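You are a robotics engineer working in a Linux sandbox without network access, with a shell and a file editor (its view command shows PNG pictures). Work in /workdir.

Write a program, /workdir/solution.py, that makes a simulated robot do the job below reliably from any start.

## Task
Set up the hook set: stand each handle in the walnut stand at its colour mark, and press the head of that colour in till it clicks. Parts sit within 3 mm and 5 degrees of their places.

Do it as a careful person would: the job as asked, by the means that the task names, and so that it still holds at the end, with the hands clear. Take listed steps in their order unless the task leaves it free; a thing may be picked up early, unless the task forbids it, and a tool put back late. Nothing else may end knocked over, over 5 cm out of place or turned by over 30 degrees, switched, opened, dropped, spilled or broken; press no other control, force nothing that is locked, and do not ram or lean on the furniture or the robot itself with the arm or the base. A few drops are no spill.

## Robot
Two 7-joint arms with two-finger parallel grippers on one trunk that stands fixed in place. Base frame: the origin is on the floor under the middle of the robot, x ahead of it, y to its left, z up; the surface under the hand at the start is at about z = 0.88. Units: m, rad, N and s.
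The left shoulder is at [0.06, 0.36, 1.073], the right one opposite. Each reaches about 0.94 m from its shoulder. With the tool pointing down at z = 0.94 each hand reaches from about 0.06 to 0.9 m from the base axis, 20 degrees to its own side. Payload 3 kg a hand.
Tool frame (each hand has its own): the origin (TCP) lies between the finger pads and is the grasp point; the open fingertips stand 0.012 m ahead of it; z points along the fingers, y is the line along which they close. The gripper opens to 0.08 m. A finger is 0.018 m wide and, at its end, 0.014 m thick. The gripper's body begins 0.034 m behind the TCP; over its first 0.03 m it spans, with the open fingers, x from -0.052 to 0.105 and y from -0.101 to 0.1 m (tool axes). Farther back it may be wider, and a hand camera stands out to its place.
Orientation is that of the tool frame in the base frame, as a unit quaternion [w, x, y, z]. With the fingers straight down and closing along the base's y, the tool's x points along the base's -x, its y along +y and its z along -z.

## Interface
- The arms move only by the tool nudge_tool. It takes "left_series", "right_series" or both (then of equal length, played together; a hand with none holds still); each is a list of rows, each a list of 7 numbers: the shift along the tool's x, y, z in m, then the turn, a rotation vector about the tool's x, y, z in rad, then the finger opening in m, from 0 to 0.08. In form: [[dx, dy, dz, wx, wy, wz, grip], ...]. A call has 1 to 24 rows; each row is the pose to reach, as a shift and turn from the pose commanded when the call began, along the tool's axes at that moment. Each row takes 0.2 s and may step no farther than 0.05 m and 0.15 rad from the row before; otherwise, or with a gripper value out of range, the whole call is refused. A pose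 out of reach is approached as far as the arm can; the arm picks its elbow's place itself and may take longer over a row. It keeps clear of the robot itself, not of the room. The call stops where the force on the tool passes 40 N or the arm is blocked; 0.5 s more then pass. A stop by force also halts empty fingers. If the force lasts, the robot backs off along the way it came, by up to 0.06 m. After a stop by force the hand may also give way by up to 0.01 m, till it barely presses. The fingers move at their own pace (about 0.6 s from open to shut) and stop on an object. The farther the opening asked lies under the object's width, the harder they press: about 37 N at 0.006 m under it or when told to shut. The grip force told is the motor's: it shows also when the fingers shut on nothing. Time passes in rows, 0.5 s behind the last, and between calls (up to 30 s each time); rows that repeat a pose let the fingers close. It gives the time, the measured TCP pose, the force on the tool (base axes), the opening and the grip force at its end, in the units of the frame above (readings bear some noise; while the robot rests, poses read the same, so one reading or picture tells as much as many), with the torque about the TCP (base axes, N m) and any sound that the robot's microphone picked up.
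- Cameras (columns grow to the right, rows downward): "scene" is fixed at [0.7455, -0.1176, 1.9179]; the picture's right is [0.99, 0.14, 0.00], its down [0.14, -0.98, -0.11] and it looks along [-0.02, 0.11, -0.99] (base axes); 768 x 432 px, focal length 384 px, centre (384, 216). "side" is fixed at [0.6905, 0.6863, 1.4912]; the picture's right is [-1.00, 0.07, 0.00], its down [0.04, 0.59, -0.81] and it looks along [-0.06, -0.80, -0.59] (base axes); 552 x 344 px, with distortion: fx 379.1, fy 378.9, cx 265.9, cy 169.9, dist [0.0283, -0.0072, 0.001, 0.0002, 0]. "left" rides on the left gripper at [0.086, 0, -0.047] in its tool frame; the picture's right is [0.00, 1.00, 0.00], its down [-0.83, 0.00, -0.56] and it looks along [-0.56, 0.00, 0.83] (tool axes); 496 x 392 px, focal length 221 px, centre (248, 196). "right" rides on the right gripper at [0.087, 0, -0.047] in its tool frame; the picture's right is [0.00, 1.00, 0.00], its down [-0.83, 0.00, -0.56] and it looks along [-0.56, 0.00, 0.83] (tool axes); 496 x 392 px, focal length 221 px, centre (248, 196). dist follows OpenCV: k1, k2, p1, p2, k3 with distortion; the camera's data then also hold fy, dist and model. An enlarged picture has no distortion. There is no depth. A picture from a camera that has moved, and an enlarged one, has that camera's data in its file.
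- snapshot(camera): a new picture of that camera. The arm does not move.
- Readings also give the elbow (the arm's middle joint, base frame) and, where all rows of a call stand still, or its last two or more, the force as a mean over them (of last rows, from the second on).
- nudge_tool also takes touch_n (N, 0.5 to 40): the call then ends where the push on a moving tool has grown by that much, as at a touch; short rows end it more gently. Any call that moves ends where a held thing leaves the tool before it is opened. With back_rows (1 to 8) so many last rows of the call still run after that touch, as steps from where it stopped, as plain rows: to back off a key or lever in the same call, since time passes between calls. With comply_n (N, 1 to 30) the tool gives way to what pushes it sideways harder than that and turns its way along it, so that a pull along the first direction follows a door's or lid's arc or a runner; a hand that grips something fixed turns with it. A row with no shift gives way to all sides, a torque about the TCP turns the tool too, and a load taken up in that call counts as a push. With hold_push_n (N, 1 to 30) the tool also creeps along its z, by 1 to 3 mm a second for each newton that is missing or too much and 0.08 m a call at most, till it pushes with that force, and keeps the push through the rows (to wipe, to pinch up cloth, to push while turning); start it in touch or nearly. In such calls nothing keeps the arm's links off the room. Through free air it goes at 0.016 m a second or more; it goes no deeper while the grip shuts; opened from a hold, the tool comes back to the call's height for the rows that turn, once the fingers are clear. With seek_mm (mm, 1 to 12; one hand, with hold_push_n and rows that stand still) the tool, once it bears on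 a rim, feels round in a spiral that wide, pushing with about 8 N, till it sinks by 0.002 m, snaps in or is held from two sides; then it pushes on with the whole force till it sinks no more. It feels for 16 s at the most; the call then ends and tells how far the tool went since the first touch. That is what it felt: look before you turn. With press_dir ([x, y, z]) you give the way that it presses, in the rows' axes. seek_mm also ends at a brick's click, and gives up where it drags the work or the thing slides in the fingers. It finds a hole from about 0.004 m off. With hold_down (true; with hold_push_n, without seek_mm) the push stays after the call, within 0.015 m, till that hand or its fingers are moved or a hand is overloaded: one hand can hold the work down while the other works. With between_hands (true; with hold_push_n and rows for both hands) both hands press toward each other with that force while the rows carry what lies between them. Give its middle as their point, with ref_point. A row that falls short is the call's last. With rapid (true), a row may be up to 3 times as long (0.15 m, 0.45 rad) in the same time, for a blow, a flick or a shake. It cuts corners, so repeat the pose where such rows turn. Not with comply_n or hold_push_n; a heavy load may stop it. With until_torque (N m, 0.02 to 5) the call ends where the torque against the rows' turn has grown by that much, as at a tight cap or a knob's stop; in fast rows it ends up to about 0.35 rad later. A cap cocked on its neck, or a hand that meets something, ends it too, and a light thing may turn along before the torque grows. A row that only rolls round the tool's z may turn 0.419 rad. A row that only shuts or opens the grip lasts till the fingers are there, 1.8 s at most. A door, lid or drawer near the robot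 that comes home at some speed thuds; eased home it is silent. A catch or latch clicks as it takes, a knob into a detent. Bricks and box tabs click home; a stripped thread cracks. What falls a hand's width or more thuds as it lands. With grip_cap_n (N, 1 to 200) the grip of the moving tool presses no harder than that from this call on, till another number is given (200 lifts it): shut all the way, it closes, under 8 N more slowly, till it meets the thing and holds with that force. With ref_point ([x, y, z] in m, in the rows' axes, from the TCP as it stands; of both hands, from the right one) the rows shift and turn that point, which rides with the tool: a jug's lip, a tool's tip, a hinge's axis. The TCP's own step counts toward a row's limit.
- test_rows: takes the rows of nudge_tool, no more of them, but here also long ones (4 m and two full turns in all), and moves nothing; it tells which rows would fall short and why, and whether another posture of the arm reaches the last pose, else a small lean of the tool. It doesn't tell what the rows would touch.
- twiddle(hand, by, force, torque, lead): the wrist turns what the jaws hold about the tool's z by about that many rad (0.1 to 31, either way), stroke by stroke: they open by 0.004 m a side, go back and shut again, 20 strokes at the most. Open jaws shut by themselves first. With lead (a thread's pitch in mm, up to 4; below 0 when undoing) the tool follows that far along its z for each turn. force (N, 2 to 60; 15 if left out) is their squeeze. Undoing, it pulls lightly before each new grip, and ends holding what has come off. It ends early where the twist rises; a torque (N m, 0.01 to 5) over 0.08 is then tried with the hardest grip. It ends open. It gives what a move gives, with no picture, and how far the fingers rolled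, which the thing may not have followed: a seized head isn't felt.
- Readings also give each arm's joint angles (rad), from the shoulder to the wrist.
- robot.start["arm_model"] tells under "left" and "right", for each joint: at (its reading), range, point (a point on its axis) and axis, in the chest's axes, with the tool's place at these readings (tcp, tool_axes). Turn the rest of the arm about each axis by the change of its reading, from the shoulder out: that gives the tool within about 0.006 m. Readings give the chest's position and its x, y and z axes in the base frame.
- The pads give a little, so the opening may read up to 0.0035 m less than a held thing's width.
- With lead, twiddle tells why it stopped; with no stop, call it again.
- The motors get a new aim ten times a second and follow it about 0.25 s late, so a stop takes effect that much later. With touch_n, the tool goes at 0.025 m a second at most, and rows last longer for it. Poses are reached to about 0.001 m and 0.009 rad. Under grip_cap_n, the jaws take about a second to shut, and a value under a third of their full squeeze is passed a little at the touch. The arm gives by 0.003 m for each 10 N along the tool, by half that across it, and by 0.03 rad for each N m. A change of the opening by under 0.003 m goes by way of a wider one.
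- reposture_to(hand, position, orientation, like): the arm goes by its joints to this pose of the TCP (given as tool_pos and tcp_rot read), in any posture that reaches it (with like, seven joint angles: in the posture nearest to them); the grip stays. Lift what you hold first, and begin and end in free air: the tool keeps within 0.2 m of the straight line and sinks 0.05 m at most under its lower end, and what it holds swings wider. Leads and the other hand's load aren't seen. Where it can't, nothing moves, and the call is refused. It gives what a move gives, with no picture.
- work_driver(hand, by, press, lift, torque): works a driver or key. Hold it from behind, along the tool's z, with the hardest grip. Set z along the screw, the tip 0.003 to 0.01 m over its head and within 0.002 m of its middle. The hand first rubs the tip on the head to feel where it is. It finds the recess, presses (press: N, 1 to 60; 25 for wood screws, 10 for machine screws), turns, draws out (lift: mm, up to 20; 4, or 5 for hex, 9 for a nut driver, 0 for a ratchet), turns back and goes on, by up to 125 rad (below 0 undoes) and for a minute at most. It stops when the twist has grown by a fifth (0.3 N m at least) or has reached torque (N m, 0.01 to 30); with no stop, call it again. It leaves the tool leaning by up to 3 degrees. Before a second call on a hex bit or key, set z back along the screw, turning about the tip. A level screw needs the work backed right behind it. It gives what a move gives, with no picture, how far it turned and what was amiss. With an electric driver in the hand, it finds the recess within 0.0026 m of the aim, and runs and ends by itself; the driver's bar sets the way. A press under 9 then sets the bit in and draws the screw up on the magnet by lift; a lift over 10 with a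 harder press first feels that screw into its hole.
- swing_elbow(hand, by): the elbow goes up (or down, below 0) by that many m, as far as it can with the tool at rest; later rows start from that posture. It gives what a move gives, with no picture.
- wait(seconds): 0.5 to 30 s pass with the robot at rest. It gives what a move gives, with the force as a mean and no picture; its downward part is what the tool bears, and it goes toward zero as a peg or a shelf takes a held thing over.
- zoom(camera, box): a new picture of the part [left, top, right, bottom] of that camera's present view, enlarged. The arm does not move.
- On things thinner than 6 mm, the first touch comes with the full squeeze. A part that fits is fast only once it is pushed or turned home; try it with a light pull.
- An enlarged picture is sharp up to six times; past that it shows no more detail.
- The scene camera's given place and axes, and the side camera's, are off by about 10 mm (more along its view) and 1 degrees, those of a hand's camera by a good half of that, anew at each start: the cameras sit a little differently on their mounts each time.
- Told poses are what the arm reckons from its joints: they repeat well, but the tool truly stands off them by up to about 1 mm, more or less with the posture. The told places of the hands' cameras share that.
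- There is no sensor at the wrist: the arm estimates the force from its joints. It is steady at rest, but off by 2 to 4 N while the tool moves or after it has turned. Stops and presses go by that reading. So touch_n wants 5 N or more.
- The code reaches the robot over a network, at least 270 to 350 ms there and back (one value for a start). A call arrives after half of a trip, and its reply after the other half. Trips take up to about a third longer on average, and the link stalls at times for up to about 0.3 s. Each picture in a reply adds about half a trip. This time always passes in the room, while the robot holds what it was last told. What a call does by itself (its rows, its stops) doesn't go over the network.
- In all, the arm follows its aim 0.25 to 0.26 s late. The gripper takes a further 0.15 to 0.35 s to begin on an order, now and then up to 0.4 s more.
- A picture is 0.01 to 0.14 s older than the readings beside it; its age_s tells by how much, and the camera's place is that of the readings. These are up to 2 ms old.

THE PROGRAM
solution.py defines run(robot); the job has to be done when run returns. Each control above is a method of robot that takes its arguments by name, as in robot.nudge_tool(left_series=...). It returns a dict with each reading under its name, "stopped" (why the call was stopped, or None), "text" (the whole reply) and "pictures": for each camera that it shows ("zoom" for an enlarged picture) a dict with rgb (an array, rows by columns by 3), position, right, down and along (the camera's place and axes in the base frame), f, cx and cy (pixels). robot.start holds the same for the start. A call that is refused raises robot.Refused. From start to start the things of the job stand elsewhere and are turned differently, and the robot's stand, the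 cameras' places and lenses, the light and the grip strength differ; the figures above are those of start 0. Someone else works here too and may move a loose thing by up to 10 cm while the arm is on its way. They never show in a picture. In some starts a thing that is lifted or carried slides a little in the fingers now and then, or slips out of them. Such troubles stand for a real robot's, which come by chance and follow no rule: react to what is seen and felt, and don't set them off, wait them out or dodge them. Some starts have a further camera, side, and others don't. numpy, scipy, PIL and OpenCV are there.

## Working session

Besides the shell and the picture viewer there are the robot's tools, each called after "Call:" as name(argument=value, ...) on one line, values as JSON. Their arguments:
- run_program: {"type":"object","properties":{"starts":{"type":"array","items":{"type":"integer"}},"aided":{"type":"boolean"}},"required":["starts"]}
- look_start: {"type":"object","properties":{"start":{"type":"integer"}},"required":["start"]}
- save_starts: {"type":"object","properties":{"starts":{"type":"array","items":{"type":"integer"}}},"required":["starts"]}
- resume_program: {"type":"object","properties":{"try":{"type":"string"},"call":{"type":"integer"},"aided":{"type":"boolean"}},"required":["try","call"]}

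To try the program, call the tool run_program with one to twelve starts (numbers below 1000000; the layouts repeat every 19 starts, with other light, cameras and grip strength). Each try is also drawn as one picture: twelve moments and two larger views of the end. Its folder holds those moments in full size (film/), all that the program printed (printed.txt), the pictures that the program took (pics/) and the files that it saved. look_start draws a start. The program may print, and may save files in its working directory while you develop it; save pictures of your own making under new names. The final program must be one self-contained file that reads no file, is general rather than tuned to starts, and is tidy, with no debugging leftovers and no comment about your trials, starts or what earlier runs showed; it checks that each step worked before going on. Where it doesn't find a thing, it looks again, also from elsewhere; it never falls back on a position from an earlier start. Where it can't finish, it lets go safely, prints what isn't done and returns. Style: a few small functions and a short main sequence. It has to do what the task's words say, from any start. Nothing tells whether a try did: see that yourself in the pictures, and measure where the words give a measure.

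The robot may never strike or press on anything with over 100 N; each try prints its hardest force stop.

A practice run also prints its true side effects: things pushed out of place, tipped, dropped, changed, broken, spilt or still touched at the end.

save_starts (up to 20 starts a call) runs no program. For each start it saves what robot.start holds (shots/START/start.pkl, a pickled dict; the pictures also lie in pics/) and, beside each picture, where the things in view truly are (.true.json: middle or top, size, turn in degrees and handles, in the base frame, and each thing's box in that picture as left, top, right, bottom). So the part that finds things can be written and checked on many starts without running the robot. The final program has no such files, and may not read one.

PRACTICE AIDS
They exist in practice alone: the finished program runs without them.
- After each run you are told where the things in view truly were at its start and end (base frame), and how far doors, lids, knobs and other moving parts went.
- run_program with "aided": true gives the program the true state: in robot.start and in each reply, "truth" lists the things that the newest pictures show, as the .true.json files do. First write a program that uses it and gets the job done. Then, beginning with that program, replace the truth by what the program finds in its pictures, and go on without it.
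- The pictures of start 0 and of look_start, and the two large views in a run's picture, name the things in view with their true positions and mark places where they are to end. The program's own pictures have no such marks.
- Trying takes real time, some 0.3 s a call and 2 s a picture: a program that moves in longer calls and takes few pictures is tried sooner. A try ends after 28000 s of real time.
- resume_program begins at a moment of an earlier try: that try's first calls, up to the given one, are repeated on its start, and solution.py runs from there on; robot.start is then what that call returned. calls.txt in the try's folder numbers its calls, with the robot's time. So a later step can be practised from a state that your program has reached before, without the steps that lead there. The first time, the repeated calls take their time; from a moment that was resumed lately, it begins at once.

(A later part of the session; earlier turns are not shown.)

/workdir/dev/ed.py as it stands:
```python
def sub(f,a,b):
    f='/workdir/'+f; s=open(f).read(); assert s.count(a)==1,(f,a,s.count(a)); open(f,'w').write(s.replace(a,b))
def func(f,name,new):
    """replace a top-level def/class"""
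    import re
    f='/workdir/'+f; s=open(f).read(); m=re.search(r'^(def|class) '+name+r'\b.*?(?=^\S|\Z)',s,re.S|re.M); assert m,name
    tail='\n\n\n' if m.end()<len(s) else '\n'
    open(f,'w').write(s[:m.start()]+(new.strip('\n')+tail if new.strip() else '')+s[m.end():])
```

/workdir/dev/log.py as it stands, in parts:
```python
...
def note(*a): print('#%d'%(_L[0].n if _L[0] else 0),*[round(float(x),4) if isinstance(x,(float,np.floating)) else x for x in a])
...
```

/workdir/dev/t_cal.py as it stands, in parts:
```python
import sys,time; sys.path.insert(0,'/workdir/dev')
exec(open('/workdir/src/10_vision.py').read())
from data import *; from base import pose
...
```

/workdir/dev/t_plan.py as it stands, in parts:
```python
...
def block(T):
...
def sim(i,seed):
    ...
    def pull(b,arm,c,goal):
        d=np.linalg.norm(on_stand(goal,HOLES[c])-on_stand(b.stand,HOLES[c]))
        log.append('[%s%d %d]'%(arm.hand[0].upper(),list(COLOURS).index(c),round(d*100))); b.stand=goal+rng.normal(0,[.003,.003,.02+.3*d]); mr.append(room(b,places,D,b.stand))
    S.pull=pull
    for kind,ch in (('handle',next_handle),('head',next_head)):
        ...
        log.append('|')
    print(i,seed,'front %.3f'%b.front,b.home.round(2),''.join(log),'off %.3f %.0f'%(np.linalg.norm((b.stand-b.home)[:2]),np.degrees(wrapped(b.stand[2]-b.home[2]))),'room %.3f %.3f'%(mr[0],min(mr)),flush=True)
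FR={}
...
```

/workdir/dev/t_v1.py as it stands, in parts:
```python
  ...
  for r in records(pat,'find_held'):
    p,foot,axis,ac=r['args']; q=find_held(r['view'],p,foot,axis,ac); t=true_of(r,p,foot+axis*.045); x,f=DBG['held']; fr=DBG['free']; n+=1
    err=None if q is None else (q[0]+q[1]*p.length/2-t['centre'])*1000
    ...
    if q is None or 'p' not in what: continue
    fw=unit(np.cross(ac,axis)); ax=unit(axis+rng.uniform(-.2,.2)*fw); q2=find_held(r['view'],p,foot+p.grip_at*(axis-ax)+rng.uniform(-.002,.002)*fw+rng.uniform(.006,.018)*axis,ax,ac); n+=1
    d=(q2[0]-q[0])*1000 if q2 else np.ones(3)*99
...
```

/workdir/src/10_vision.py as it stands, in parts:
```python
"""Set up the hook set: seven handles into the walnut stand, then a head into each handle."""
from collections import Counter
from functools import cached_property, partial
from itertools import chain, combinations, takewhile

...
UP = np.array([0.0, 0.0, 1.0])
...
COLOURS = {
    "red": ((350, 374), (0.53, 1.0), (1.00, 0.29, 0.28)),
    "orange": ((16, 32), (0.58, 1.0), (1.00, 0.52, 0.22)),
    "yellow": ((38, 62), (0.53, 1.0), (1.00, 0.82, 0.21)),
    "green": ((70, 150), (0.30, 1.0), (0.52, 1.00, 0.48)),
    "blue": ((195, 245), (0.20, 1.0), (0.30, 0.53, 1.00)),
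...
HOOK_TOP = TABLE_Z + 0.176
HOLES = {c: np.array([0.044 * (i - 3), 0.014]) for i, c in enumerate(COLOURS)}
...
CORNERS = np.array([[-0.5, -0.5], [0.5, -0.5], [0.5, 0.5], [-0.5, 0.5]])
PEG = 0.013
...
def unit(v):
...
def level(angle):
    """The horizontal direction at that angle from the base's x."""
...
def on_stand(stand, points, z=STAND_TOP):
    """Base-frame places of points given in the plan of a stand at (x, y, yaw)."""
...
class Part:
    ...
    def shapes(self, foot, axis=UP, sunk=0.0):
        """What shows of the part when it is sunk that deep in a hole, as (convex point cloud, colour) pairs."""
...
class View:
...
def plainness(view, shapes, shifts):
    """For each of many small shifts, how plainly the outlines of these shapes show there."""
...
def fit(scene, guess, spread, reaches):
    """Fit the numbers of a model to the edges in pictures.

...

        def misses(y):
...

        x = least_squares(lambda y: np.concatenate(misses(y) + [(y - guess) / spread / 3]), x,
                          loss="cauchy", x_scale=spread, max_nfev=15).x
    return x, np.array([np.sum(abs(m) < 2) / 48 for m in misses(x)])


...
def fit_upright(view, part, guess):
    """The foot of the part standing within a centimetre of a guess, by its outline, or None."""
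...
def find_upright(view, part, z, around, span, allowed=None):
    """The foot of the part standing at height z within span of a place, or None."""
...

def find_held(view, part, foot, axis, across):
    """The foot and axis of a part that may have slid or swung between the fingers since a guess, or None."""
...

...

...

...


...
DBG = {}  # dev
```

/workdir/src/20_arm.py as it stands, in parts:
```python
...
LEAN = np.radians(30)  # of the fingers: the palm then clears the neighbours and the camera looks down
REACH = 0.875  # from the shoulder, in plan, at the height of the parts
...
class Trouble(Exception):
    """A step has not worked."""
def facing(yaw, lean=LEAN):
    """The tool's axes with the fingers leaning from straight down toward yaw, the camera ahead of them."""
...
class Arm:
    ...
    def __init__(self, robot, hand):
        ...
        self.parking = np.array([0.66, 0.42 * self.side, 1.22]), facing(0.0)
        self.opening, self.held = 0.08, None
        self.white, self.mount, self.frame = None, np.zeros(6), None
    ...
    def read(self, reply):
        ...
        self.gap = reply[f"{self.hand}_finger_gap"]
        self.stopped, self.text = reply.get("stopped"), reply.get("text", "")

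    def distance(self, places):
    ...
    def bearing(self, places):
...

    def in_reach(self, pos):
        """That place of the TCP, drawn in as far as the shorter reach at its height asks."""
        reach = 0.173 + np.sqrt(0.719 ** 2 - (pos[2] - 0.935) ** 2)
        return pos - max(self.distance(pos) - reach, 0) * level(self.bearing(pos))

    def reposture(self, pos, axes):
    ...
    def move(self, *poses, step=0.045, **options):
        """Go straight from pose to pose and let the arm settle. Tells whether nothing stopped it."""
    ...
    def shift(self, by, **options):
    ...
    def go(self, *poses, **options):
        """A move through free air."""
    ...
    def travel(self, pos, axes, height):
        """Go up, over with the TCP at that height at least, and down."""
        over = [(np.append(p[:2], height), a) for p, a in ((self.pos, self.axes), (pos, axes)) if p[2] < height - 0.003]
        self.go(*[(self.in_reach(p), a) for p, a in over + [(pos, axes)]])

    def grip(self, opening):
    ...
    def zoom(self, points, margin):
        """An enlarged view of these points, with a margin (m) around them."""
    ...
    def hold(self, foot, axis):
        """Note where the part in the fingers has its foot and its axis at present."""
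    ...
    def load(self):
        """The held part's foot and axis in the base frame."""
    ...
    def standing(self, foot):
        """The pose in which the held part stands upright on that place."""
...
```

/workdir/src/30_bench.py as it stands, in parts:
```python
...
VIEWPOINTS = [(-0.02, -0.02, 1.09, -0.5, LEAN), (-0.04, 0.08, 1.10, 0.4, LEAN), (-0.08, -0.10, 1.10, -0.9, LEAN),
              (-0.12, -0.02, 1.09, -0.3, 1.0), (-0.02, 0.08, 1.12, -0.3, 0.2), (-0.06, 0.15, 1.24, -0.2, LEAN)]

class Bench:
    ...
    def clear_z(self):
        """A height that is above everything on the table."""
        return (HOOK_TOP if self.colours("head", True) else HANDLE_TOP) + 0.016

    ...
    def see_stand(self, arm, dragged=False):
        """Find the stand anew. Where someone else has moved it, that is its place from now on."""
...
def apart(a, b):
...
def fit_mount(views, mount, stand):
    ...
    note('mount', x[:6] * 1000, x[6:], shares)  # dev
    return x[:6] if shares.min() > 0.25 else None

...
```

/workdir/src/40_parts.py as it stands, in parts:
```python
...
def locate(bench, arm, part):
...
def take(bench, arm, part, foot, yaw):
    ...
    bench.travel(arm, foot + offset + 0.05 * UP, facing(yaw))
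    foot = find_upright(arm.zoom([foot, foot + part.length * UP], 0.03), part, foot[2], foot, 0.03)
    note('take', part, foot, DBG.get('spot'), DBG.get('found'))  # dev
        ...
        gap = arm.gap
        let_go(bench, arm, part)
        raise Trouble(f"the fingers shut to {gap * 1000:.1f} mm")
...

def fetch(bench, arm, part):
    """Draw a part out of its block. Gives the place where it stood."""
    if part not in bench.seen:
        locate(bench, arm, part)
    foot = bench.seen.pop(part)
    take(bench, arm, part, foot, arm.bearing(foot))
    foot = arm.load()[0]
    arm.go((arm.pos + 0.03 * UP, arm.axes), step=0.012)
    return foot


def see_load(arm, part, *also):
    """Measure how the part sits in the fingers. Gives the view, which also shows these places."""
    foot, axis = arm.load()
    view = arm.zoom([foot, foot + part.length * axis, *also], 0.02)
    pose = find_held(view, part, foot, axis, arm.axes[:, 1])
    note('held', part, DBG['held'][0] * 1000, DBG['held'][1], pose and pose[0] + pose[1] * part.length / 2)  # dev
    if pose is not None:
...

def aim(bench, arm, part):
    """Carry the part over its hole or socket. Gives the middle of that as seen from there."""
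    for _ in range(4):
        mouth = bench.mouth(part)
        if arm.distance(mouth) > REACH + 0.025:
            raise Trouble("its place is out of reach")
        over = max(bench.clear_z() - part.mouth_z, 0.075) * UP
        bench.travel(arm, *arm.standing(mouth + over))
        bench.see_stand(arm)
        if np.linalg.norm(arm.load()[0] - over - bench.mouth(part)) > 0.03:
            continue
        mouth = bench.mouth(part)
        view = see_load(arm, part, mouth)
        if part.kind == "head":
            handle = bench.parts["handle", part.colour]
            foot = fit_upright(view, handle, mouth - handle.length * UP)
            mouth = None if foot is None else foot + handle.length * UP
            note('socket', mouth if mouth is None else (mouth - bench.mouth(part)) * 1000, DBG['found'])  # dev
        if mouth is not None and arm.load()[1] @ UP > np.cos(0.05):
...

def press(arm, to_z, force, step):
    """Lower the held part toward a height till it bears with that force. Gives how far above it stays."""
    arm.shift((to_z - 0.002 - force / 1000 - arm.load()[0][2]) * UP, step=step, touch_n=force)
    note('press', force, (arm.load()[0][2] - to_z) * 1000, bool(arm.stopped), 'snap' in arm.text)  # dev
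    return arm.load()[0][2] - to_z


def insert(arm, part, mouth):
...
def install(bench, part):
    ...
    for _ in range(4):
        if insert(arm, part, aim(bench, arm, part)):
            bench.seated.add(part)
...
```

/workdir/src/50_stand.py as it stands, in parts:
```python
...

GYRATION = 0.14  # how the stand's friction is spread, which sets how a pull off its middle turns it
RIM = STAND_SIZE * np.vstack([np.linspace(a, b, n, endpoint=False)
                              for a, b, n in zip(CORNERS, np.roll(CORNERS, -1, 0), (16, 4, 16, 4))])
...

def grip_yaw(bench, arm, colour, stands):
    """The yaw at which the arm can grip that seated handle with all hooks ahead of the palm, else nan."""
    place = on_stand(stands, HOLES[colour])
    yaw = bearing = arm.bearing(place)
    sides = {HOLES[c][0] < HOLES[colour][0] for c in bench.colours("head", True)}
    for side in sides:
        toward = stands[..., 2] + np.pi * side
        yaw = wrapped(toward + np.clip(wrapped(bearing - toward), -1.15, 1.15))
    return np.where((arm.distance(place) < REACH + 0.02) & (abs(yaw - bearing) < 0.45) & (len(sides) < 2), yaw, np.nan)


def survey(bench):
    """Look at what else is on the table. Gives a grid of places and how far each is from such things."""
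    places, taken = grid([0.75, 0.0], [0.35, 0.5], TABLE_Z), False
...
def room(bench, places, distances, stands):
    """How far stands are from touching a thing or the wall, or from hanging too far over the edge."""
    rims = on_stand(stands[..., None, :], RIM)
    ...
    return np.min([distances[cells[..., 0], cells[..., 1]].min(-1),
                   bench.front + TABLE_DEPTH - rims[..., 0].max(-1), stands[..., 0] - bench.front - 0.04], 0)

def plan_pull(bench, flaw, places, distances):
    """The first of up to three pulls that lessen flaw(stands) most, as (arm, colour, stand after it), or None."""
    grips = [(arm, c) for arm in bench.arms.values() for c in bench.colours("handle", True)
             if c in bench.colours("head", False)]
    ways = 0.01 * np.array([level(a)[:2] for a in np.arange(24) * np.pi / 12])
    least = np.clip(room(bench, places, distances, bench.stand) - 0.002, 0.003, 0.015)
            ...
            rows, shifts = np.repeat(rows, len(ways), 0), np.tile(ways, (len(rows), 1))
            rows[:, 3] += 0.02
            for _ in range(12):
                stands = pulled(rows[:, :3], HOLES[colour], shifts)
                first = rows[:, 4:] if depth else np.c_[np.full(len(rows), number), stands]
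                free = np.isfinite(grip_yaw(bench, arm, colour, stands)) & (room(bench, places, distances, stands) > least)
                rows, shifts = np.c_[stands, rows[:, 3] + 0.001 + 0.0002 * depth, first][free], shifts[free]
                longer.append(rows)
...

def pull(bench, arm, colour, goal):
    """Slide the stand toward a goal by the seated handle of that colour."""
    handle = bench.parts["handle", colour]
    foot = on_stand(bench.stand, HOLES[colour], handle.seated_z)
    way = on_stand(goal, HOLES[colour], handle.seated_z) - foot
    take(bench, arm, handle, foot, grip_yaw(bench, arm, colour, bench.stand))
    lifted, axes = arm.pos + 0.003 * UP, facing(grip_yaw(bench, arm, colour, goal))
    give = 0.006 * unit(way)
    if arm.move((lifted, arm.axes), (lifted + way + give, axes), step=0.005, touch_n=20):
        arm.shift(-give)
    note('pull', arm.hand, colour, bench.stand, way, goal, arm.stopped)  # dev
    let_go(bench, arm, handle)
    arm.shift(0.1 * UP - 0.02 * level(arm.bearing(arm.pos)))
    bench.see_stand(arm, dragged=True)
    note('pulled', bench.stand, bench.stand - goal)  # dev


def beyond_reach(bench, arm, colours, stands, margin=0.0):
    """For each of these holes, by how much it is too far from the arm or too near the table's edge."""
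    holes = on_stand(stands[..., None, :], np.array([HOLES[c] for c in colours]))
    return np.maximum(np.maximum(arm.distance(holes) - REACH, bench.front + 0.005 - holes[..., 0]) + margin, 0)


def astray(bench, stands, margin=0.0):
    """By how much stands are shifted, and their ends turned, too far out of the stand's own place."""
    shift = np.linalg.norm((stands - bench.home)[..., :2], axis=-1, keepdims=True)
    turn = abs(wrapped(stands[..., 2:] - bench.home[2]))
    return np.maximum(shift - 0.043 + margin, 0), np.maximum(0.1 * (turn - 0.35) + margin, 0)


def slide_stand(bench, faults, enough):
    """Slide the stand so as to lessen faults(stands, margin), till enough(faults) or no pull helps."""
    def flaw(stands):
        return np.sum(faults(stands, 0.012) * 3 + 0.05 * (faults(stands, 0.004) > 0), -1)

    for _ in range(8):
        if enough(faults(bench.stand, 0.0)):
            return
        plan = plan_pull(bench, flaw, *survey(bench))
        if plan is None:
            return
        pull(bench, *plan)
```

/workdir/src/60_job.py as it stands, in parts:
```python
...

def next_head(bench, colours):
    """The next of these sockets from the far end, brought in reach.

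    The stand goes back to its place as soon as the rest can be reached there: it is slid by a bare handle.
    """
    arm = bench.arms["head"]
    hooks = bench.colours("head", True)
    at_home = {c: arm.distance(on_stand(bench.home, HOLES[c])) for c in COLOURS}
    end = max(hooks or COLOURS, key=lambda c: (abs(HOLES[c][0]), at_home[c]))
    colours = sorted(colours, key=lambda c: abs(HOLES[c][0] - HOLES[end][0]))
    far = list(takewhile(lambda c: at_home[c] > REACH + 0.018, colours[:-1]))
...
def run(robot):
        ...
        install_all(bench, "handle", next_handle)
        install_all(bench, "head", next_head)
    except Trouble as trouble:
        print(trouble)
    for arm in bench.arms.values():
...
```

View /tmp/a.png

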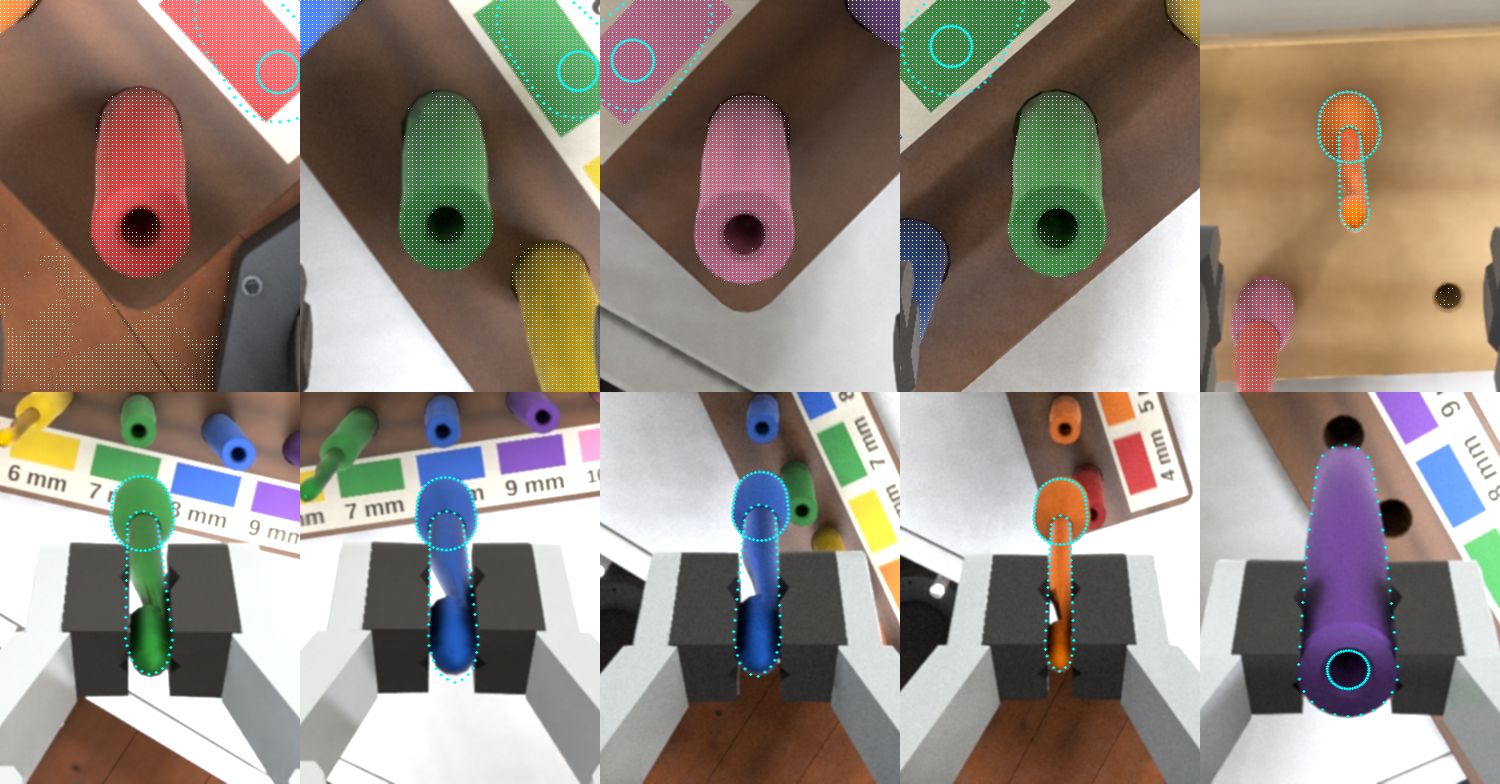

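```bash
cd /workdir && python - <<'E'
import sys; sys.path.insert(0,'dev')
from ed import *
V='src/10_vision.py';P='src/40_parts.py';B='src/30_bench.py';S='src/50_stand.py';J='src/60_job.py'
func(V,'find_held','''
def find_held(view, part, foot, axis, pinch, across):
    """The foot and axis of a part that may have slid or swung in the fingers since a guess, or None.

    The fingers pinch it at the place pinch, closing along across.
    """
    axes = np.array([unit(np.cross(across, axis)), across, axis])
    hang = (pinch - foot) @ axis - 0.005
    play = 6 if part.kind == "handle" else 0  # mm ahead or back; a head's outline does not tell this from a slide

    def pose(x):
        swung = unit(axis + x[3:] @ axes[:2])
        return foot + hang * axis + x[:2] @ axes[:2] + (x[2] - hang) * swung, swung

    def scene(x):
        return [(view, *shape) for shape in part.shapes(*pose(x))]

    slides = 0.001 * np.mgrid[-play:play + 1, -1:2, -26:21].reshape(3, -1).T
    guesses, scores = [], []
    for swing in np.arange(-0.4, 0.41, 0.0125):
        swung = pose(np.array([0, 0, 0, swing, 0]))
        guesses += [np.c_[slides, np.tile([swing, 0], (len(slides), 1))]]
        scores += [plainness(view, part.shapes(*swung), slides @ [*axes[:2], swung[1]])]
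    guesses = np.vstack(guesses)
    guess = guesses[np.argmax(np.concatenate(scores) - abs(guesses) @ [8, 8, 1, 0.1, 0])]
    x, found = fit(scene, guess, [0.00001 + 0.0001 * play, 0.0005, 0.001, 0.03, 0.005], (0.002, 0.001, 0.0005))
    DBG['free'] = x  # dev
    if abs(x[2]) < 0.004:  # too little to be told from no slide
        x, found = fit(scene, x * [1, 1, 0, 1, 1], [0.001, 0.0005, 0.00001, 0.03, 0.005], (0.002, 0.001, 0.0005))
    DBG['held'] = x, found  # dev
    return pose(x) if found.mean() > 0.18 else None
''')
sub(P,"find_held(view, part, foot, axis, arm.axes[:, 1])","find_held(view, part, foot, axis, arm.pos, arm.axes[:, 1])")
sub(P,"foot = find_upright(arm.zoom([foot, foot + part.length * UP], 0.03), part, foot[2], foot, 0.03)","foot = fit_upright(arm.zoom([foot, foot + part.length * UP], 0.025), part, foot)")
func(P,'see_load','''
def see_load(arm, part):
    """Measure how the part sits in the fingers. Tells whether it could be made out."""
    foot, axis = arm.load()
    view = arm.zoom([foot - 0.03 * axis, foot + part.length * axis], 0.018)
    pose = find_held(view, part, foot, axis, arm.pos, arm.axes[:, 1])
    note('held', part, DBG['held'][0] * 1000, DBG['held'][1], DBG['free'][2] * 1000)  # dev
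    if pose is not None:
        arm.hold(*pose)
    return pose is not None


def see_mouth(bench, arm, part):
    """The middle of the part's hole or socket, or None where a handle does not show."""
    mouth, handle = bench.mouth(part), bench.parts["handle", part.colour]
    if part is handle:
        return mouth
    foot = fit_upright(arm.zoom([mouth], 0.04), handle, mouth - handle.length * UP)
    note('socket', foot if foot is None else (foot - mouth)[:2] * 1000, DBG['found'])  # dev
    return None if foot is None else foot + handle.length * UP
''')
func(P,'aim','''
def aim(bench, arm, part):
    """Carry the part upright to just short of its hole or socket. Gives the middle of that as seen from there."""
    for _ in range(4):
        mouth = bench.mouth(part)
        if arm.distance(mouth) > REACH + 0.018:
            raise Trouble("its place is out of reach")
        short = np.append(mouth[:2], bench.clear_z()) - 0.05 * level(arm.bearing(mouth))
        bench.travel(arm, *arm.standing(short))
        bench.see_stand(arm)
        see_load(arm, part)
        foot, axis = arm.load()
        if np.linalg.norm((foot - bench.mouth(part))[:2]) < 0.07 and axis @ UP > np.cos(0.05):
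            mouth = see_mouth(bench, arm, part)
            if mouth is not None:
                return mouth
    raise Trouble("it does not come in line with its place")
''')
func(P,'press','''
def press(arm, to_z, force, step):
    """Lower the held part till it bears with that force. Gives how far above a height its foot then is."""
    arm.shift((to_z - 0.01 - force / 1000 - arm.load()[0][2]) * UP, step=step, touch_n=force)
    note('press', force, (arm.load()[0][2] - to_z) * 1000, bool(arm.stopped), arm.clicked)  # dev
    return arm.load()[0][2] - to_z
''')
func(P,'insert','''
def insert(bench, arm, part, mouth):
    """Lower the part into that mouth and push it home. Tells whether it is home."""
    pos, axes = arm.standing(mouth + 0.008 * UP)
    bench.travel(arm, pos + (bench.clear_z() - mouth[2] - 0.008) * UP, axes)
    arm.go((arm.in_reach(pos + 0.025 * UP), axes), step=0.02)
    arm.go((pos, axes), step=0.005, touch_n=8)
    if np.linalg.norm((arm.pos - pos)[:2]) > 0.0004:
        arm.go((pos, axes))
    note('over', (arm.load()[0] - mouth) * 1000)  # dev
    if part.kind == "handle":
        return press(arm, part.seated_z, 8, 0.004) < 0.004
    arm.clicked = False
    if press(arm, part.seated_z, 7, 0.002) < PEG - 0.002:
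        press(arm, part.seated_z, 20, 0.003)
    return arm.clicked
''')
sub(P,"insert(arm, part, aim(","insert(bench, arm, part, aim(")
A='src/20_arm.py'
sub(A,'''        self.stopped, self.text = reply.get("stopped"), reply.get("text", "")
''','''        self.stopped = reply.get("stopped")
        self.clicked |= bool(re.search("heard:.*(snap|click)", reply.get("text", "")))
''')
sub(A,"self.opening, self.held = 0.08, None","self.opening, self.held, self.clicked = 0.08, None, False")
sub(V,"from collections import Counter\nfrom functools import cached_property","import re\nfrom collections import Counter\nfrom functools import cache, cached_property")
sub(B,"HANDLE_TOP) + 0.016","HANDLE_TOP) + 0.028")
sub(B,"(-0.02, 0.08, 1.12, -0.3, 0.2)","(0.02, 0.05, 1.12, -0.3, 0.3)")
sub(B,"if shares.min() > 0.25 else","if np.sum(shares < 0.3) <= 1 else")
sub(S,'''GYRATION = 0.14  # how the stand's friction is spread, which sets how a pull off its middle turns it
''','''FEET = CORNERS * [0.29, 0.05]
''')
func(S,'pulled','''
@cache
def spin_table(colour):
    """Directions of a pull at that hole, and the turn per metre at which the stand's feet then slide least."""
    angles, spins = np.radians(np.arange(0, 360, 3)), np.linspace(-8, 8, 321)
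    ways = np.c_[np.cos(angles), np.sin(angles)]
    slides = ways[:, None, None] + spins[:, None, None] * (FEET - HOLES[colour])[:, ::-1] * [-1, 1]
    return angles, spins[np.linalg.norm(slides, axis=-1).sum(-1).argmin(1)]


def pulled(stands, colour, shifts):
    """Where stands slide to when the hole of that colour is pulled by small shifts."""
    spins = np.interp(np.arctan2(shifts[:, 1], shifts[:, 0]) - stands[:, 2], *spin_table(colour), period=2 * np.pi)
    turned = (stands[:, 2] + spins * np.linalg.norm(shifts, axis=1))[:, None] * UP
    middles = on_stand(stands, HOLES[colour]) - on_stand(turned, HOLES[colour])
    return np.c_[middles[:, :2] + shifts, turned[:, 2]]
''')
sub(S,'''"""How far stands are from touching a thing or the wall, or from hanging too far over the edge."""''','''"""How far stands are from touching a thing or the wall, or from losing a foot over the table's edge."""''')
sub(S,"stands[..., 0] - bench.front - 0.04], 0)","rims[..., 0].min(-1) - bench.front + 0.022], 0)")
sub(S,"rows[:, 3] + 0.001 + 0.0002 * depth","rows[:, 3] + effort + 0.0002 * depth")
sub(S,'''            rows[:, 3] += 0.02
''','''            rows[:, 3] += 0.02
            effort = 0.001 if HOLES[colour][0] else 0.005  # pulled at its middle, the stand may swing either way
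''')
sub('dev/t_v1.py',"p,foot,axis,ac=r['args']; q=find_held(r['view'],p,foot,axis,ac)","p,foot,axis=r['args'][:3]; ac=r['args'][-1]; pin=tool_pose(r['e']['read'],r['e']['kw']['camera'])[0]; q=find_held(r['view'],p,foot,axis,pin,ac)")
sub('dev/t_v1.py',"*axis,ax,ac)","*ax,ax,pin,ac)")
sub('dev/t_plan.py',".02+.3*d",".01+(1.2 if c=='green' else .3)*d")
E
./build.sh dev; cd dev; python t_v1.py '011*' hp & (cd ..; python dev/t_plan.py [0] | sed 's/front 0.5.. //' > /tmp/p0); wait; cat /tmp/p0
```

```text
011_start1#107 purple handle [-2.3655 -0.0499  2.5724 39.1431 -1.8089] [0.4167 0.6667] [ 0.5141  0.4515 -2.8676] 3
011_start3#267 blue head [ 0.  0.  0.  0. -0.] [0.2292 0.1042] None 0
011_start4#266 red head [ -0.0024   0.8486  -6.1141 -33.9479   5.0878] [0.5  0.25] [-1.0547 -1.2978 -5.8962] 0
   perturbed 011_start4#266 red head [1.3924 0.4462 5.1236] [0.8333 0.2708]
011_start7#85 green handle [ -2.7355  -0.0035 -17.8271 -83.3361   3.2266] [0.6667 0.8542] [ 0.9474 -0.4266  0.2524] 5
011_start7#92 green handle [  -5.1506   -0.039    -8.0081 -141.8056    1.3452] [0.7917 1.    ] [-0.0824  0.2256  0.6066] 8
011_start7#95 green handle [ -2.8217  -0.0914  -6.8119 -40.6294   0.4458] [0.75 1.  ] [ 0.0271  0.0171 -0.0029] 2
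011_start7#102 green handle [ -2.0457  -0.0457  -6.7153 -29.3793  -4.2916] [0.75 1.  ] [0.5328 0.1883 0.6663] 2
011_start7#108 green handle [ -2.1951   0.0356  -6.8053 -29.4297   0.1242] [0.7708 1.    ] [ 0.1844 -0.1762  0.7381] 2
handle 50 
 [ -0.7   -0.18  -0.75 -11.52  -0.94   0.59   0.92  -0.07   0.23] 
 [ 0.96  0.47  3.19 24.11  4.    0.13  0.14  0.19  0.58] 
 [  -5.15   -1.08  -17.83 -141.81   -9.48    0.33    0.29   -0.71   -0.57]
head 29 
 [ 0.    0.06 -0.35 -1.64 -0.64  0.62  0.27  0.03 -0.09] 
 [0.   0.67 1.36 8.56 5.94 0.19 0.09 0.5  1.96] 
 [ -0.01  -1.17  -6.11 -33.95 -13.03   0.23   0.12  -1.46  -3.85]
1.4388487174076103Traceback (most recent call last):
  File "/workdir/dev/t_plan.py", line 36, in <module>
    for i in (eval(sys.argv[2]) if len(sys.argv)>2 else range(19)): sim(i,seed)
                                                                    ~~~^^^^^^^^
  File "/workdir/dev/t_plan.py", line 30, in sim
    c=ch(b,cs); e=beyond_reach(b,b.arms[kind],[c],b.stand)[0]; log.append(str(list(COLOURS).index(c))+('(%s%d)'%('!!' if e>.025 else '',e*1000) if e else '')); b.seated.add(b.parts[kind,c])
  File "/workdir/solution.py", line 858, in next_handle
    slide_stand(bench, partial(beyond_reach, bench, arm, colours), lambda faults: faults.min() == 0)
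    ~~~~~~~~~~~^^^^^^^^^^^^^^^^^^^^^^^^^^^^^^^^^^^^^^^^^^^^^^^^^^^^^^^^^^^^^^^^^^^^^^^^^^^^^^^^^^^^^
  File "/workdir/solution.py", line 846, in slide_stand
    plan = plan_pull(bench, flaw, *survey(bench))
  File "/workdir/solution.py", line 797, in plan_pull
    stands = pulled(rows[:, :3], HOLES[colour], shifts)
  File "/workdir/solution.py", line 740, in pulled
    spins = np.interp(np.arctan2(shifts[:, 1], shifts[:, 0]) - stands[:, 2], *spin_table(colour), period=2 * np.pi)
                                                                              ~~~~~~~~~~^^^^^^^^
TypeError: unhashable type: 'numpy.ndarray'
```

```bash
cd /workdir && python - <<'E'
import sys; sys.path.insert(0,'dev')
from ed import *
V='src/10_vision.py';P='src/40_parts.py';B='src/30_bench.py';S='src/50_stand.py';J='src/60_job.py'
sub(S,"pulled(rows[:, :3], HOLES[colour], shifts)","pulled(rows[:, :3], colour, shifts)")
sub(V,'''        x = least_squares(lambda y: np.concatenate(misses(y) + [(y - guess) / spread / 3]), x,
                          loss="cauchy", x_scale=spread, max_nfev=15).x
''','''        def residuals(step):
            return np.concatenate(misses(x + step * spread) + [((x - guess) / spread + step) / 3])

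        x = x + least_squares(residuals, np.zeros(len(x)), loss="cauchy", max_nfev=15, ftol=1e-4).x * spread
''')
E
./build.sh dev; cd dev; python t_v1.py '011*' hp | grep -v start7 & (cd ..; python dev/t_plan.py [0] | sed 's/front 0.5.. //' > /tmp/p0); wait; cat /tmp/p0
```

```text
011_start1#107 purple handle [-2.3974 -0.0499  2.615  38.892  -1.8178] [0.375  0.7083] [ 0.5175  0.4396 -2.8694] 3
011_start4#266 red head [ -0.0022   0.85    -6.0374 -33.3154   4.6965] [0.5625 0.2708] [-1.0274 -1.3005 -5.8203] 0
   perturbed 011_start5#44 yellow handle [-2.3043  0.2428 -1.1417] [0.3958 0.9583]
handle 50 
 [ -0.72  -0.19  -0.71 -12.01  -0.96   0.6    0.95  -0.02   0.21] 
 [ 0.95  0.47  3.21 24.04  4.28  0.12  0.07  0.36  0.61] 
 [  -5.15   -1.08  -17.82 -141.8    -9.48    0.35    0.71   -0.59   -1.14]
head 30 
 [ 0.    0.07 -0.24 -1.55 -1.14  0.73  0.29  0.06 -0.04] 
 [0.   0.69 1.38 8.72 6.18 0.1  0.08 0.45 1.83] 
 [ -0.01  -1.2   -6.04 -33.32 -13.82   0.56   0.1   -1.09  -3.85]
1.476015643775463
0 0 [ 0.79 -0.06 -1.08] 3210[L2 12]654|[R6 9]6543210| off 0.025 10 room 0.020 0.020
1 0 front 0.619 [ 0.86 -0.06  0.  ] 210[L2 12]43[R2 7][R4 9]65|[L5 11][R4 11][L0 8]6[R5 3][L1 9]54[L2 6]3210| off 0.041 -15 room 0.014 0.014
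2 0 [ 0.8  -0.02  2.9 ] 3456[R4 11]12[L5 2]0|0[R4 10]123456| off 0.033 -5 room 0.030 0.007
3 0 [ 0.84  0.06 -1.34] 43210[R4 6]65|[L2 6]0123[R4 4][R4 7]456| off 0.027 9 room 0.042 0.018
4 0 [0.82 0.05 0.82] 6543210|[R2 12]654[R0 10]3210| off 0.029 11 room 0.027 0.020
5 0 [0.8  0.05 2.46] 23456[L2 7]01|[R6 4]0123456| off 0.030 -5 room 0.033 0.033
6 0 [0.9  0.02 1.75] 56[L5 12]1234[L1 2]0|[L1 12][R1 12][R6 2]654321[R0 5]0| off 0.094 4 room 0.008 0.008
7 0 [0.84 0.06 1.43] 0123456|[L4 9]654[R2 6]3210| off 0.030 12 room 0.039 0.017
8 0 front 0.604 [0.78 0.08 3.  ] 123456[L2 10]0|[L2 12][L2 11][R5 5]01[L2 10][R4 4]23456| off 0.029 2 room 0.034 0.020
9 0 front 0.624 [ 0.81  0.09 -0.93] 43210[L4 6]65|654[L0 6]3210| off 0.029 -5 room 0.056 0.028
10 0 [ 0.88 -0.02 -1.59] 0[L0 12]321[R2 11]654|[R4 9]0123[R4 5][R4 4][R4 1][R4 1][R4 1]456| off 0.129 27 room 0.034 0.009
11 0 [ 0.78  0.05 -2.86] 123456[R2 4]0|[R4 11][R3 3]01[R4 10]23456| off 0.031 12 room 0.041 0.019
12 0 [0.78 0.03 0.16] 543210[R4 4]6|[L4 8][R5 4]65[R4 5]43210| off 0.030 -8 room 0.045 0.015
13 0 [0.8  0.08 0.84] 6543210|[R3 5][R0 4][L5 7][R2 1]654[L3 4][R2 2][L3 4][R2 4]3210| off 0.034 15 room 0.021 0.004
14 0 [ 0.76 -0.02 -0.7 ] 43210[L0 9]65|[R1 5]6543210| off 0.034 -9 room 0.051 0.013
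15 0 [ 0.79 -0.06 -2.98] 3456[R5 4]2[R2 6]01|[R2 4]0[L6 4]123456| off 0.022 12 room 0.031 0.008
16 0 [ 0.87  0.03 -1.48] 210[L2 10]43[R4 8]65|[L4 4]01234[R5 3]56| off 0.159 16 room 0.045 0.017
17 0 [ 0.8   0.04 -2.58] 123456[R2 3]0|[R5 9][L1 2]01[R6 9]23456| off 0.036 11 room 0.031 0.015
18 0 [0.8  0.03 2.06] 123456[R5 5]0|[R6 2]0123456| off 0.035 2 room 0.043 0.026
```

```bash
cd /workdir && python - <<'E'
import sys; sys.path.insert(0,'dev')
from ed import *
V='src/10_vision.py';P='src/40_parts.py';B='src/30_bench.py';S='src/50_stand.py';J='src/60_job.py';A='src/20_arm.py'
s=open(V).read(); old=s[s.index("    x, found = fit(scene, guess, [0.00001 + 0.0001"):s.index("    DBG['held']")]
sub(V,old,'''    slid = fit(scene, guess, [0.00001 + 0.0001 * play, 0.0005, 0.001, 0.03, 0.005], (0.002, 0.001, 0.0005))
    stayed = fit(scene, np.zeros(5), [0.001, 0.0005, 0.00001, 0.03, 0.005], (0.004, 0.002, 0.001, 0.0005))
    DBG['free'] = slid[0]  # dev
    needed = 0.05 if abs(slid[0][2]) > 0.003 else 0.25  # a slide of a few mm hardly shows
    x, found = slid if slid[1].sum() > stayed[1].sum() + needed else stayed
''')
sub(V,"-26:21]","-26:21:1.5]"); sub(V,"np.arange(-0.4, 0.41, 0.0125)","np.linspace(-0.4, 0.4, 51)")
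func(P,'take','''
def take(arm, part, foot, axes, approach):
    """Grip the top of a part that stands at that place, coming from the side of approach."""
    pos = foot + part.grip_at * UP - 0.0015 * unit(axes[:, 2] * [1, 1, 0])
    arm.opening = part.width + 0.014
    arm.go((pos + approach, axes))
    if arm.move((pos, axes), step=0.005, touch_n=10):
        arm.grip(0.0)
    note('gap', arm.gap)  # dev
    gap = arm.gap
    if not -0.003 < gap - part.width < 0.002:
        let_go(arm, part, approach)
        raise Trouble(f"no grip on the {part}: the fingers stood {gap * 1000:.0f} mm apart")
    arm.hold(foot - arm.axes[:, 1] * ((foot - arm.pos) @ arm.axes[:, 1]), UP)
''')
func(P,'let_go','''
def let_go(arm, part, retreat=0.03 * UP):
    arm.grip(part.width + 0.012)
    arm.held = None
    arm.shift(retreat, step=0.012)
''')
func(P,'fetch','''
def fetch(bench, arm, part):
    """Draw a part out of its block. Gives the place where it stood."""
    if part not in bench.seen:
        locate(bench, arm, part)
    foot = bench.seen.pop(part)
    axes, arm.opening = facing(arm.bearing(foot)), 0.034
    bench.travel(arm, foot + (part.grip_at + 0.05) * UP, axes)
    foot = fit_upright(arm.zoom([foot, foot + part.length * UP], 0.025), part, foot)
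    note('take', part, foot, DBG.get('found'))  # dev
    if foot is None:
        raise Trouble("it is not where it was seen")
    take(arm, part, foot, axes, 0.03 * UP)
    foot = arm.load()[0]
    arm.go((arm.pos + 0.03 * UP, arm.axes), step=0.012)
    return foot
''')
sub(P,"            let_go(bench, arm, part)","            let_go(arm, part)")
func(S,'grip_yaw','''
def grip_yaw(bench, arm, colour, stands):
    """The yaw at which the arm can grip that seated handle with its palm clear of the others, else nan."""
    hooks = bench.colours("head", True)
    others, widest, reach = (bench.colours("handle", True), 1.5, 0.92) if colour in hooks else (hooks, 1.15, 0.89)
    place = on_stand(stands, HOLES[colour])
    yaw = bearing = arm.bearing(place)
    sides = {HOLES[c][0] < HOLES[colour][0] for c in others if c != colour}
    for side in sides:
        toward = stands[..., 2] + np.pi * side
        yaw = wrapped(toward + np.clip(wrapped(bearing - toward), -widest, widest))
    return np.where((arm.distance(place) < reach) & (abs(yaw - bearing) < 0.45) & (len(sides) < 2), yaw, np.nan)
''')
sub(S,'''    grips = [(arm, c) for arm in bench.arms.values() for c in bench.colours("handle", True)
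             if c in bench.colours("head", False)]
''','''    # The wrist comes low for a handle that bears its head, so the arm's block has to be empty for that.
    grips = [(arm, c) for kind, arm in bench.arms.items() for c in bench.colours("handle", True)
             if c in bench.colours("head", False) or not bench.colours(kind, False)]
''')
sub(S,"FEET =","SIDE_LEAN = np.radians(55)  # of the fingers, to grip a handle below its head\nFEET =")
func(S,'pull','''
def pull(bench, arm, colour, goal):
    """Slide the stand toward a goal by the seated handle of that colour. Tells whether it went freely."""
    handle, stand = bench.parts["handle", colour], bench.stand
    foot, end = (on_stand(s, HOLES[colour], handle.seated_z) for s in (stand, goal))
    yaws = [grip_yaw(bench, arm, colour, s) for s in (stand, goal)]
    from_side = colour in bench.colours("head", True)
    first, last = (facing(yaw, SIDE_LEAN if from_side else LEAN) for yaw in yaws)
    approach, retreat = (-0.035 * level(yaw) if from_side else 0.03 * UP for yaw in yaws)
    arm.opening = handle.width + 0.014
    bench.travel(arm, np.append((foot - 0.04 * level(yaws[0]))[:2], HOOK_TOP + 0.05), first)
    bench.see_stand(arm)
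    if apart(bench.stand, stand) > 0.01:
        return True
    foot = on_stand(bench.stand, HOLES[colour], handle.seated_z)
    take(arm, handle, foot, first, approach)
    lifted, give = arm.pos + 0.003 * UP, 0.006 * unit(end - foot)
    free = arm.move((lifted, first), (lifted + end - foot + give, last), step=0.005, touch_n=18)
    note('pull', arm.hand, colour, bench.stand, end - foot, goal, arm.stopped)  # dev
    if free:
        arm.shift(-give - 0.002 * UP)
    let_go(arm, handle, retreat)
    arm.shift(0.11 * UP - 0.03 * level(yaws[1]))
    bench.see_stand(arm, dragged=True)
    note('pulled', bench.stand, bench.stand - goal)  # dev
    return free
''')
func(S,'astray','''
def astray(bench, stands, margin=0.0):
    """By how much stands are shifted, and their ends turned, too far out of the stand's own place."""
    shift = np.linalg.norm((stands - bench.home)[..., :2], axis=-1)
    turn = abs(wrapped(stands[..., 2] - bench.home[2]))
    return np.maximum(np.stack([shift - 0.04, 0.1 * (turn - 0.35)], -1) + margin, 0)
''')
func(S,'slide_stand','''
def slide_stand(bench, faults, enough):
    """Slide the stand so as to lessen faults(stands, margin), till enough(faults) or no pull helps."""
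    def flaw(stands):
        return (np.sum(3 * faults(stands, 0.015) + 0.05 * (faults(stands, 0.004) > 0), -1)
                + 0.2 * astray(bench, stands, 0.04).sum(-1))

    jams = 0
    for _ in range(8):
        if enough(faults(bench.stand, 0.0)) or jams == 2:
            return
        plan = plan_pull(bench, flaw, *survey(bench))
        if plan is None:
            return
        jams += not pull(bench, *plan)


def put_stand_back(bench):
    slide_stand(bench, partial(astray, bench), lambda faults: not faults.any())
''')
func(J,'next_head','''
def next_head(bench, colours):
    """The next of these sockets from the stand's far end, brought in reach."""
    arm = bench.arms["head"]
    end = max(bench.colours("head", True) or COLOURS,
              key=lambda c: (abs(HOLES[c][0]), arm.distance(on_stand(bench.stand, HOLES[c]))))
    colours = sorted(colours, key=lambda c: abs(HOLES[c][0] - HOLES[end][0]))
    slide_stand(bench, partial(beyond_reach, bench, arm, colours[:1] * 3 + colours), lambda faults: faults[0] == 0)
    return colours[0]
''')
sub(J,'''        install_all(bench, "head", next_head)
''','''        install_all(bench, "head", next_head)
        put_stand_back(bench)
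''')
sub(V,", takewhile","")
sub(A,'''    def in_reach(self, pos):
        """That place of the TCP, drawn in as far as the shorter reach at its height asks."""
        reach = 0.173 + np.sqrt(0.719 ** 2 - (pos[2] - 0.935) ** 2)
        return pos - max(self.distance(pos) - reach, 0) * level(self.bearing(pos))
''','''    def overreach(self, pos, axes):
        """How far the wrist would be beyond its reach in that pose, in plan."""
        along = axes[:, 2]
        back = self.shoulder + 0.1 * UP - pos
        wrist = pos - 0.2104 * along + 0.088 * unit(back - (back @ along) * along)
        return self.distance(wrist) - np.sqrt(0.712 ** 2 - (wrist[2] - self.shoulder[2]) ** 2)

    def in_reach(self, pos, axes):
        """That pose, drawn in as far as the arm's reach asks."""
        return pos - max(self.overreach(pos, axes), 0) * level(self.bearing(pos)), axes
''')
sub(A,"[(self.in_reach(p), a) for p, a in over + [(pos, axes)]]","[self.in_reach(*pose) for pose in over + [(pos, axes)]]")
sub(P,"arm.go((arm.in_reach(pos + 0.025 * UP), axes), step=0.02)","arm.go(arm.in_reach(pos + 0.025 * UP, axes), step=0.02)")
sub('dev/t_plan.py',"mr.append(room(b,places,D,b.stand))\n","mr.append(room(b,places,D,b.stand)); return True\n")
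sub('dev/t_plan.py',"    print(i,seed","    put_stand_back(b)\n    print(i,seed")
E
./build.sh dev; cd dev; python t_v1.py '011*' hp | grep -v start7 & (cd ..; python dev/t_plan.py [0] | sed 's/front 0.5.. //' > /tmp/p0); wait; cat /tmp/p0
```

```text
   perturbed 011_start3#191 orange head [ -2.8886  -2.6687 -12.4063] [0.3542 0.2708]
   perturbed 011_start4#219 green head [-1.1901 -0.8184 -3.538 ] [0.5625 0.2083]
handle 50 
 [ -0.73  -0.18  -0.71 -11.5   -1.     0.62   0.96  -0.02   0.1 ] 
 [ 0.94  0.47  3.22 24.03  4.31  0.11  0.05  0.23  0.44] 
 [  -5.16   -1.08  -17.9  -141.94   -9.44    0.35    0.75   -0.72   -0.98]
head 30 
 [ 0.    0.08 -0.15 -1.25 -1.01  0.74  0.3   0.23 -0.59] 
 [0.   0.68 0.9  6.97 6.08 0.09 0.08 0.81 2.75] 
 [ -0.01  -1.21  -2.4  -15.74 -13.53   0.54   0.1   -0.53 -12.41]
0.7231785625219345
0 0 [ 0.79 -0.06 -1.08] 3210[R2 12]654|6543210|[R0 11] off 0.014 4 room 0.020 0.020
1 0 front 0.619 [ 0.86 -0.06  0.  ] 210[L2 12]43[L2 12][R4 7]65|[R1 10]6543210|[L6 5][L6 3][L0 9][L0 6] off 0.031 31 room 0.014 0.014
2 0 [ 0.8  -0.02  2.9 ] 3456[R4 11]12[R6 3]0|0123456|[L6 12] off 0.038 -3 room 0.030 0.010
3 0 [ 0.84  0.06 -1.34] 43210[R4 6]65|[L2 6]0123456|[R6 7][L0 7] off 0.014 -2 room 0.042 0.018
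4 0 [0.82 0.05 0.82] 6543210|[R2 12]6543210|[R0 11] off 0.021 12 room 0.027 0.020
5 0 [0.8  0.05 2.46] 23456[L5 7]01|0123456|[R6 6] off 0.011 -1 room 0.033 0.033
6 0 [0.9  0.02 1.75] 56[L5 12]1234[L1 5]0|[R1 12][R2 11]6543210|[L6 4][R0 10] off 0.006 3 room 0.008 0.007
7 0 [0.84 0.06 1.43] 0123456|[L4 9]6543210|[L6 9] off 0.024 -4 room 0.039 0.017
8 0 front 0.604 [0.78 0.08 3.  ] 123456[L2 6]0|[L1 12][L2 3]0123456|[R6 11][L6 8] off 0.024 -35 room 0.034 0.013
9 0 front 0.624 [ 0.81  0.09 -0.93] 43210[L4 6]65|[R2 4]0123456|[R6 4] off 0.023 4 room 0.056 0.028
10 0 [ 0.88 -0.02 -1.59] 0[L0 12]4321[L4 7]65|[L0 3]0123456|[R6 11][L0 10] off 0.014 4 room 0.034 0.020
11 0 [ 0.78  0.05 -2.86] 123456[L2 4]0|[R1 10]0123456|[L6 8] off 0.026 -37 room 0.041 0.013
12 0 [0.78 0.03 0.16] 543210[L1 4]6|[L0 4][L5 12]6543210|[L0 8] off 0.027 -49 room 0.045 0.017
13 0 [0.8  0.08 0.84] 6543210|[L2 11][L4 12]6543210|[L6 12][R0 12] off 0.011 14 room 0.021 0.021
14 0 [ 0.76 -0.02 -0.7 ] 43210[L0 9]65|6543210|[L0 8] off 0.013 -3 room 0.051 0.013
15 0 [ 0.79 -0.06 -2.98] 3456[R3 5]2[L6 8]1[L1 2]0|0123456|[L6 5] off 0.027 29 room 0.031 0.013
16 0 [ 0.87  0.03 -1.48] 210[L2 10]43[R4 8]65|0123456|[R6 8][L0 12] off 0.027 6 room 0.045 0.017
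17 0 [ 0.8   0.04 -2.58] 123456[L2 4]0|[R6 10]0123456|[L6 11] off 0.022 6 room 0.031 0.014
18 0 [0.8  0.03 2.06] 123456[L4 5]0|6543210|[L6 4] off 0.016 1 room 0.043 0.024
```

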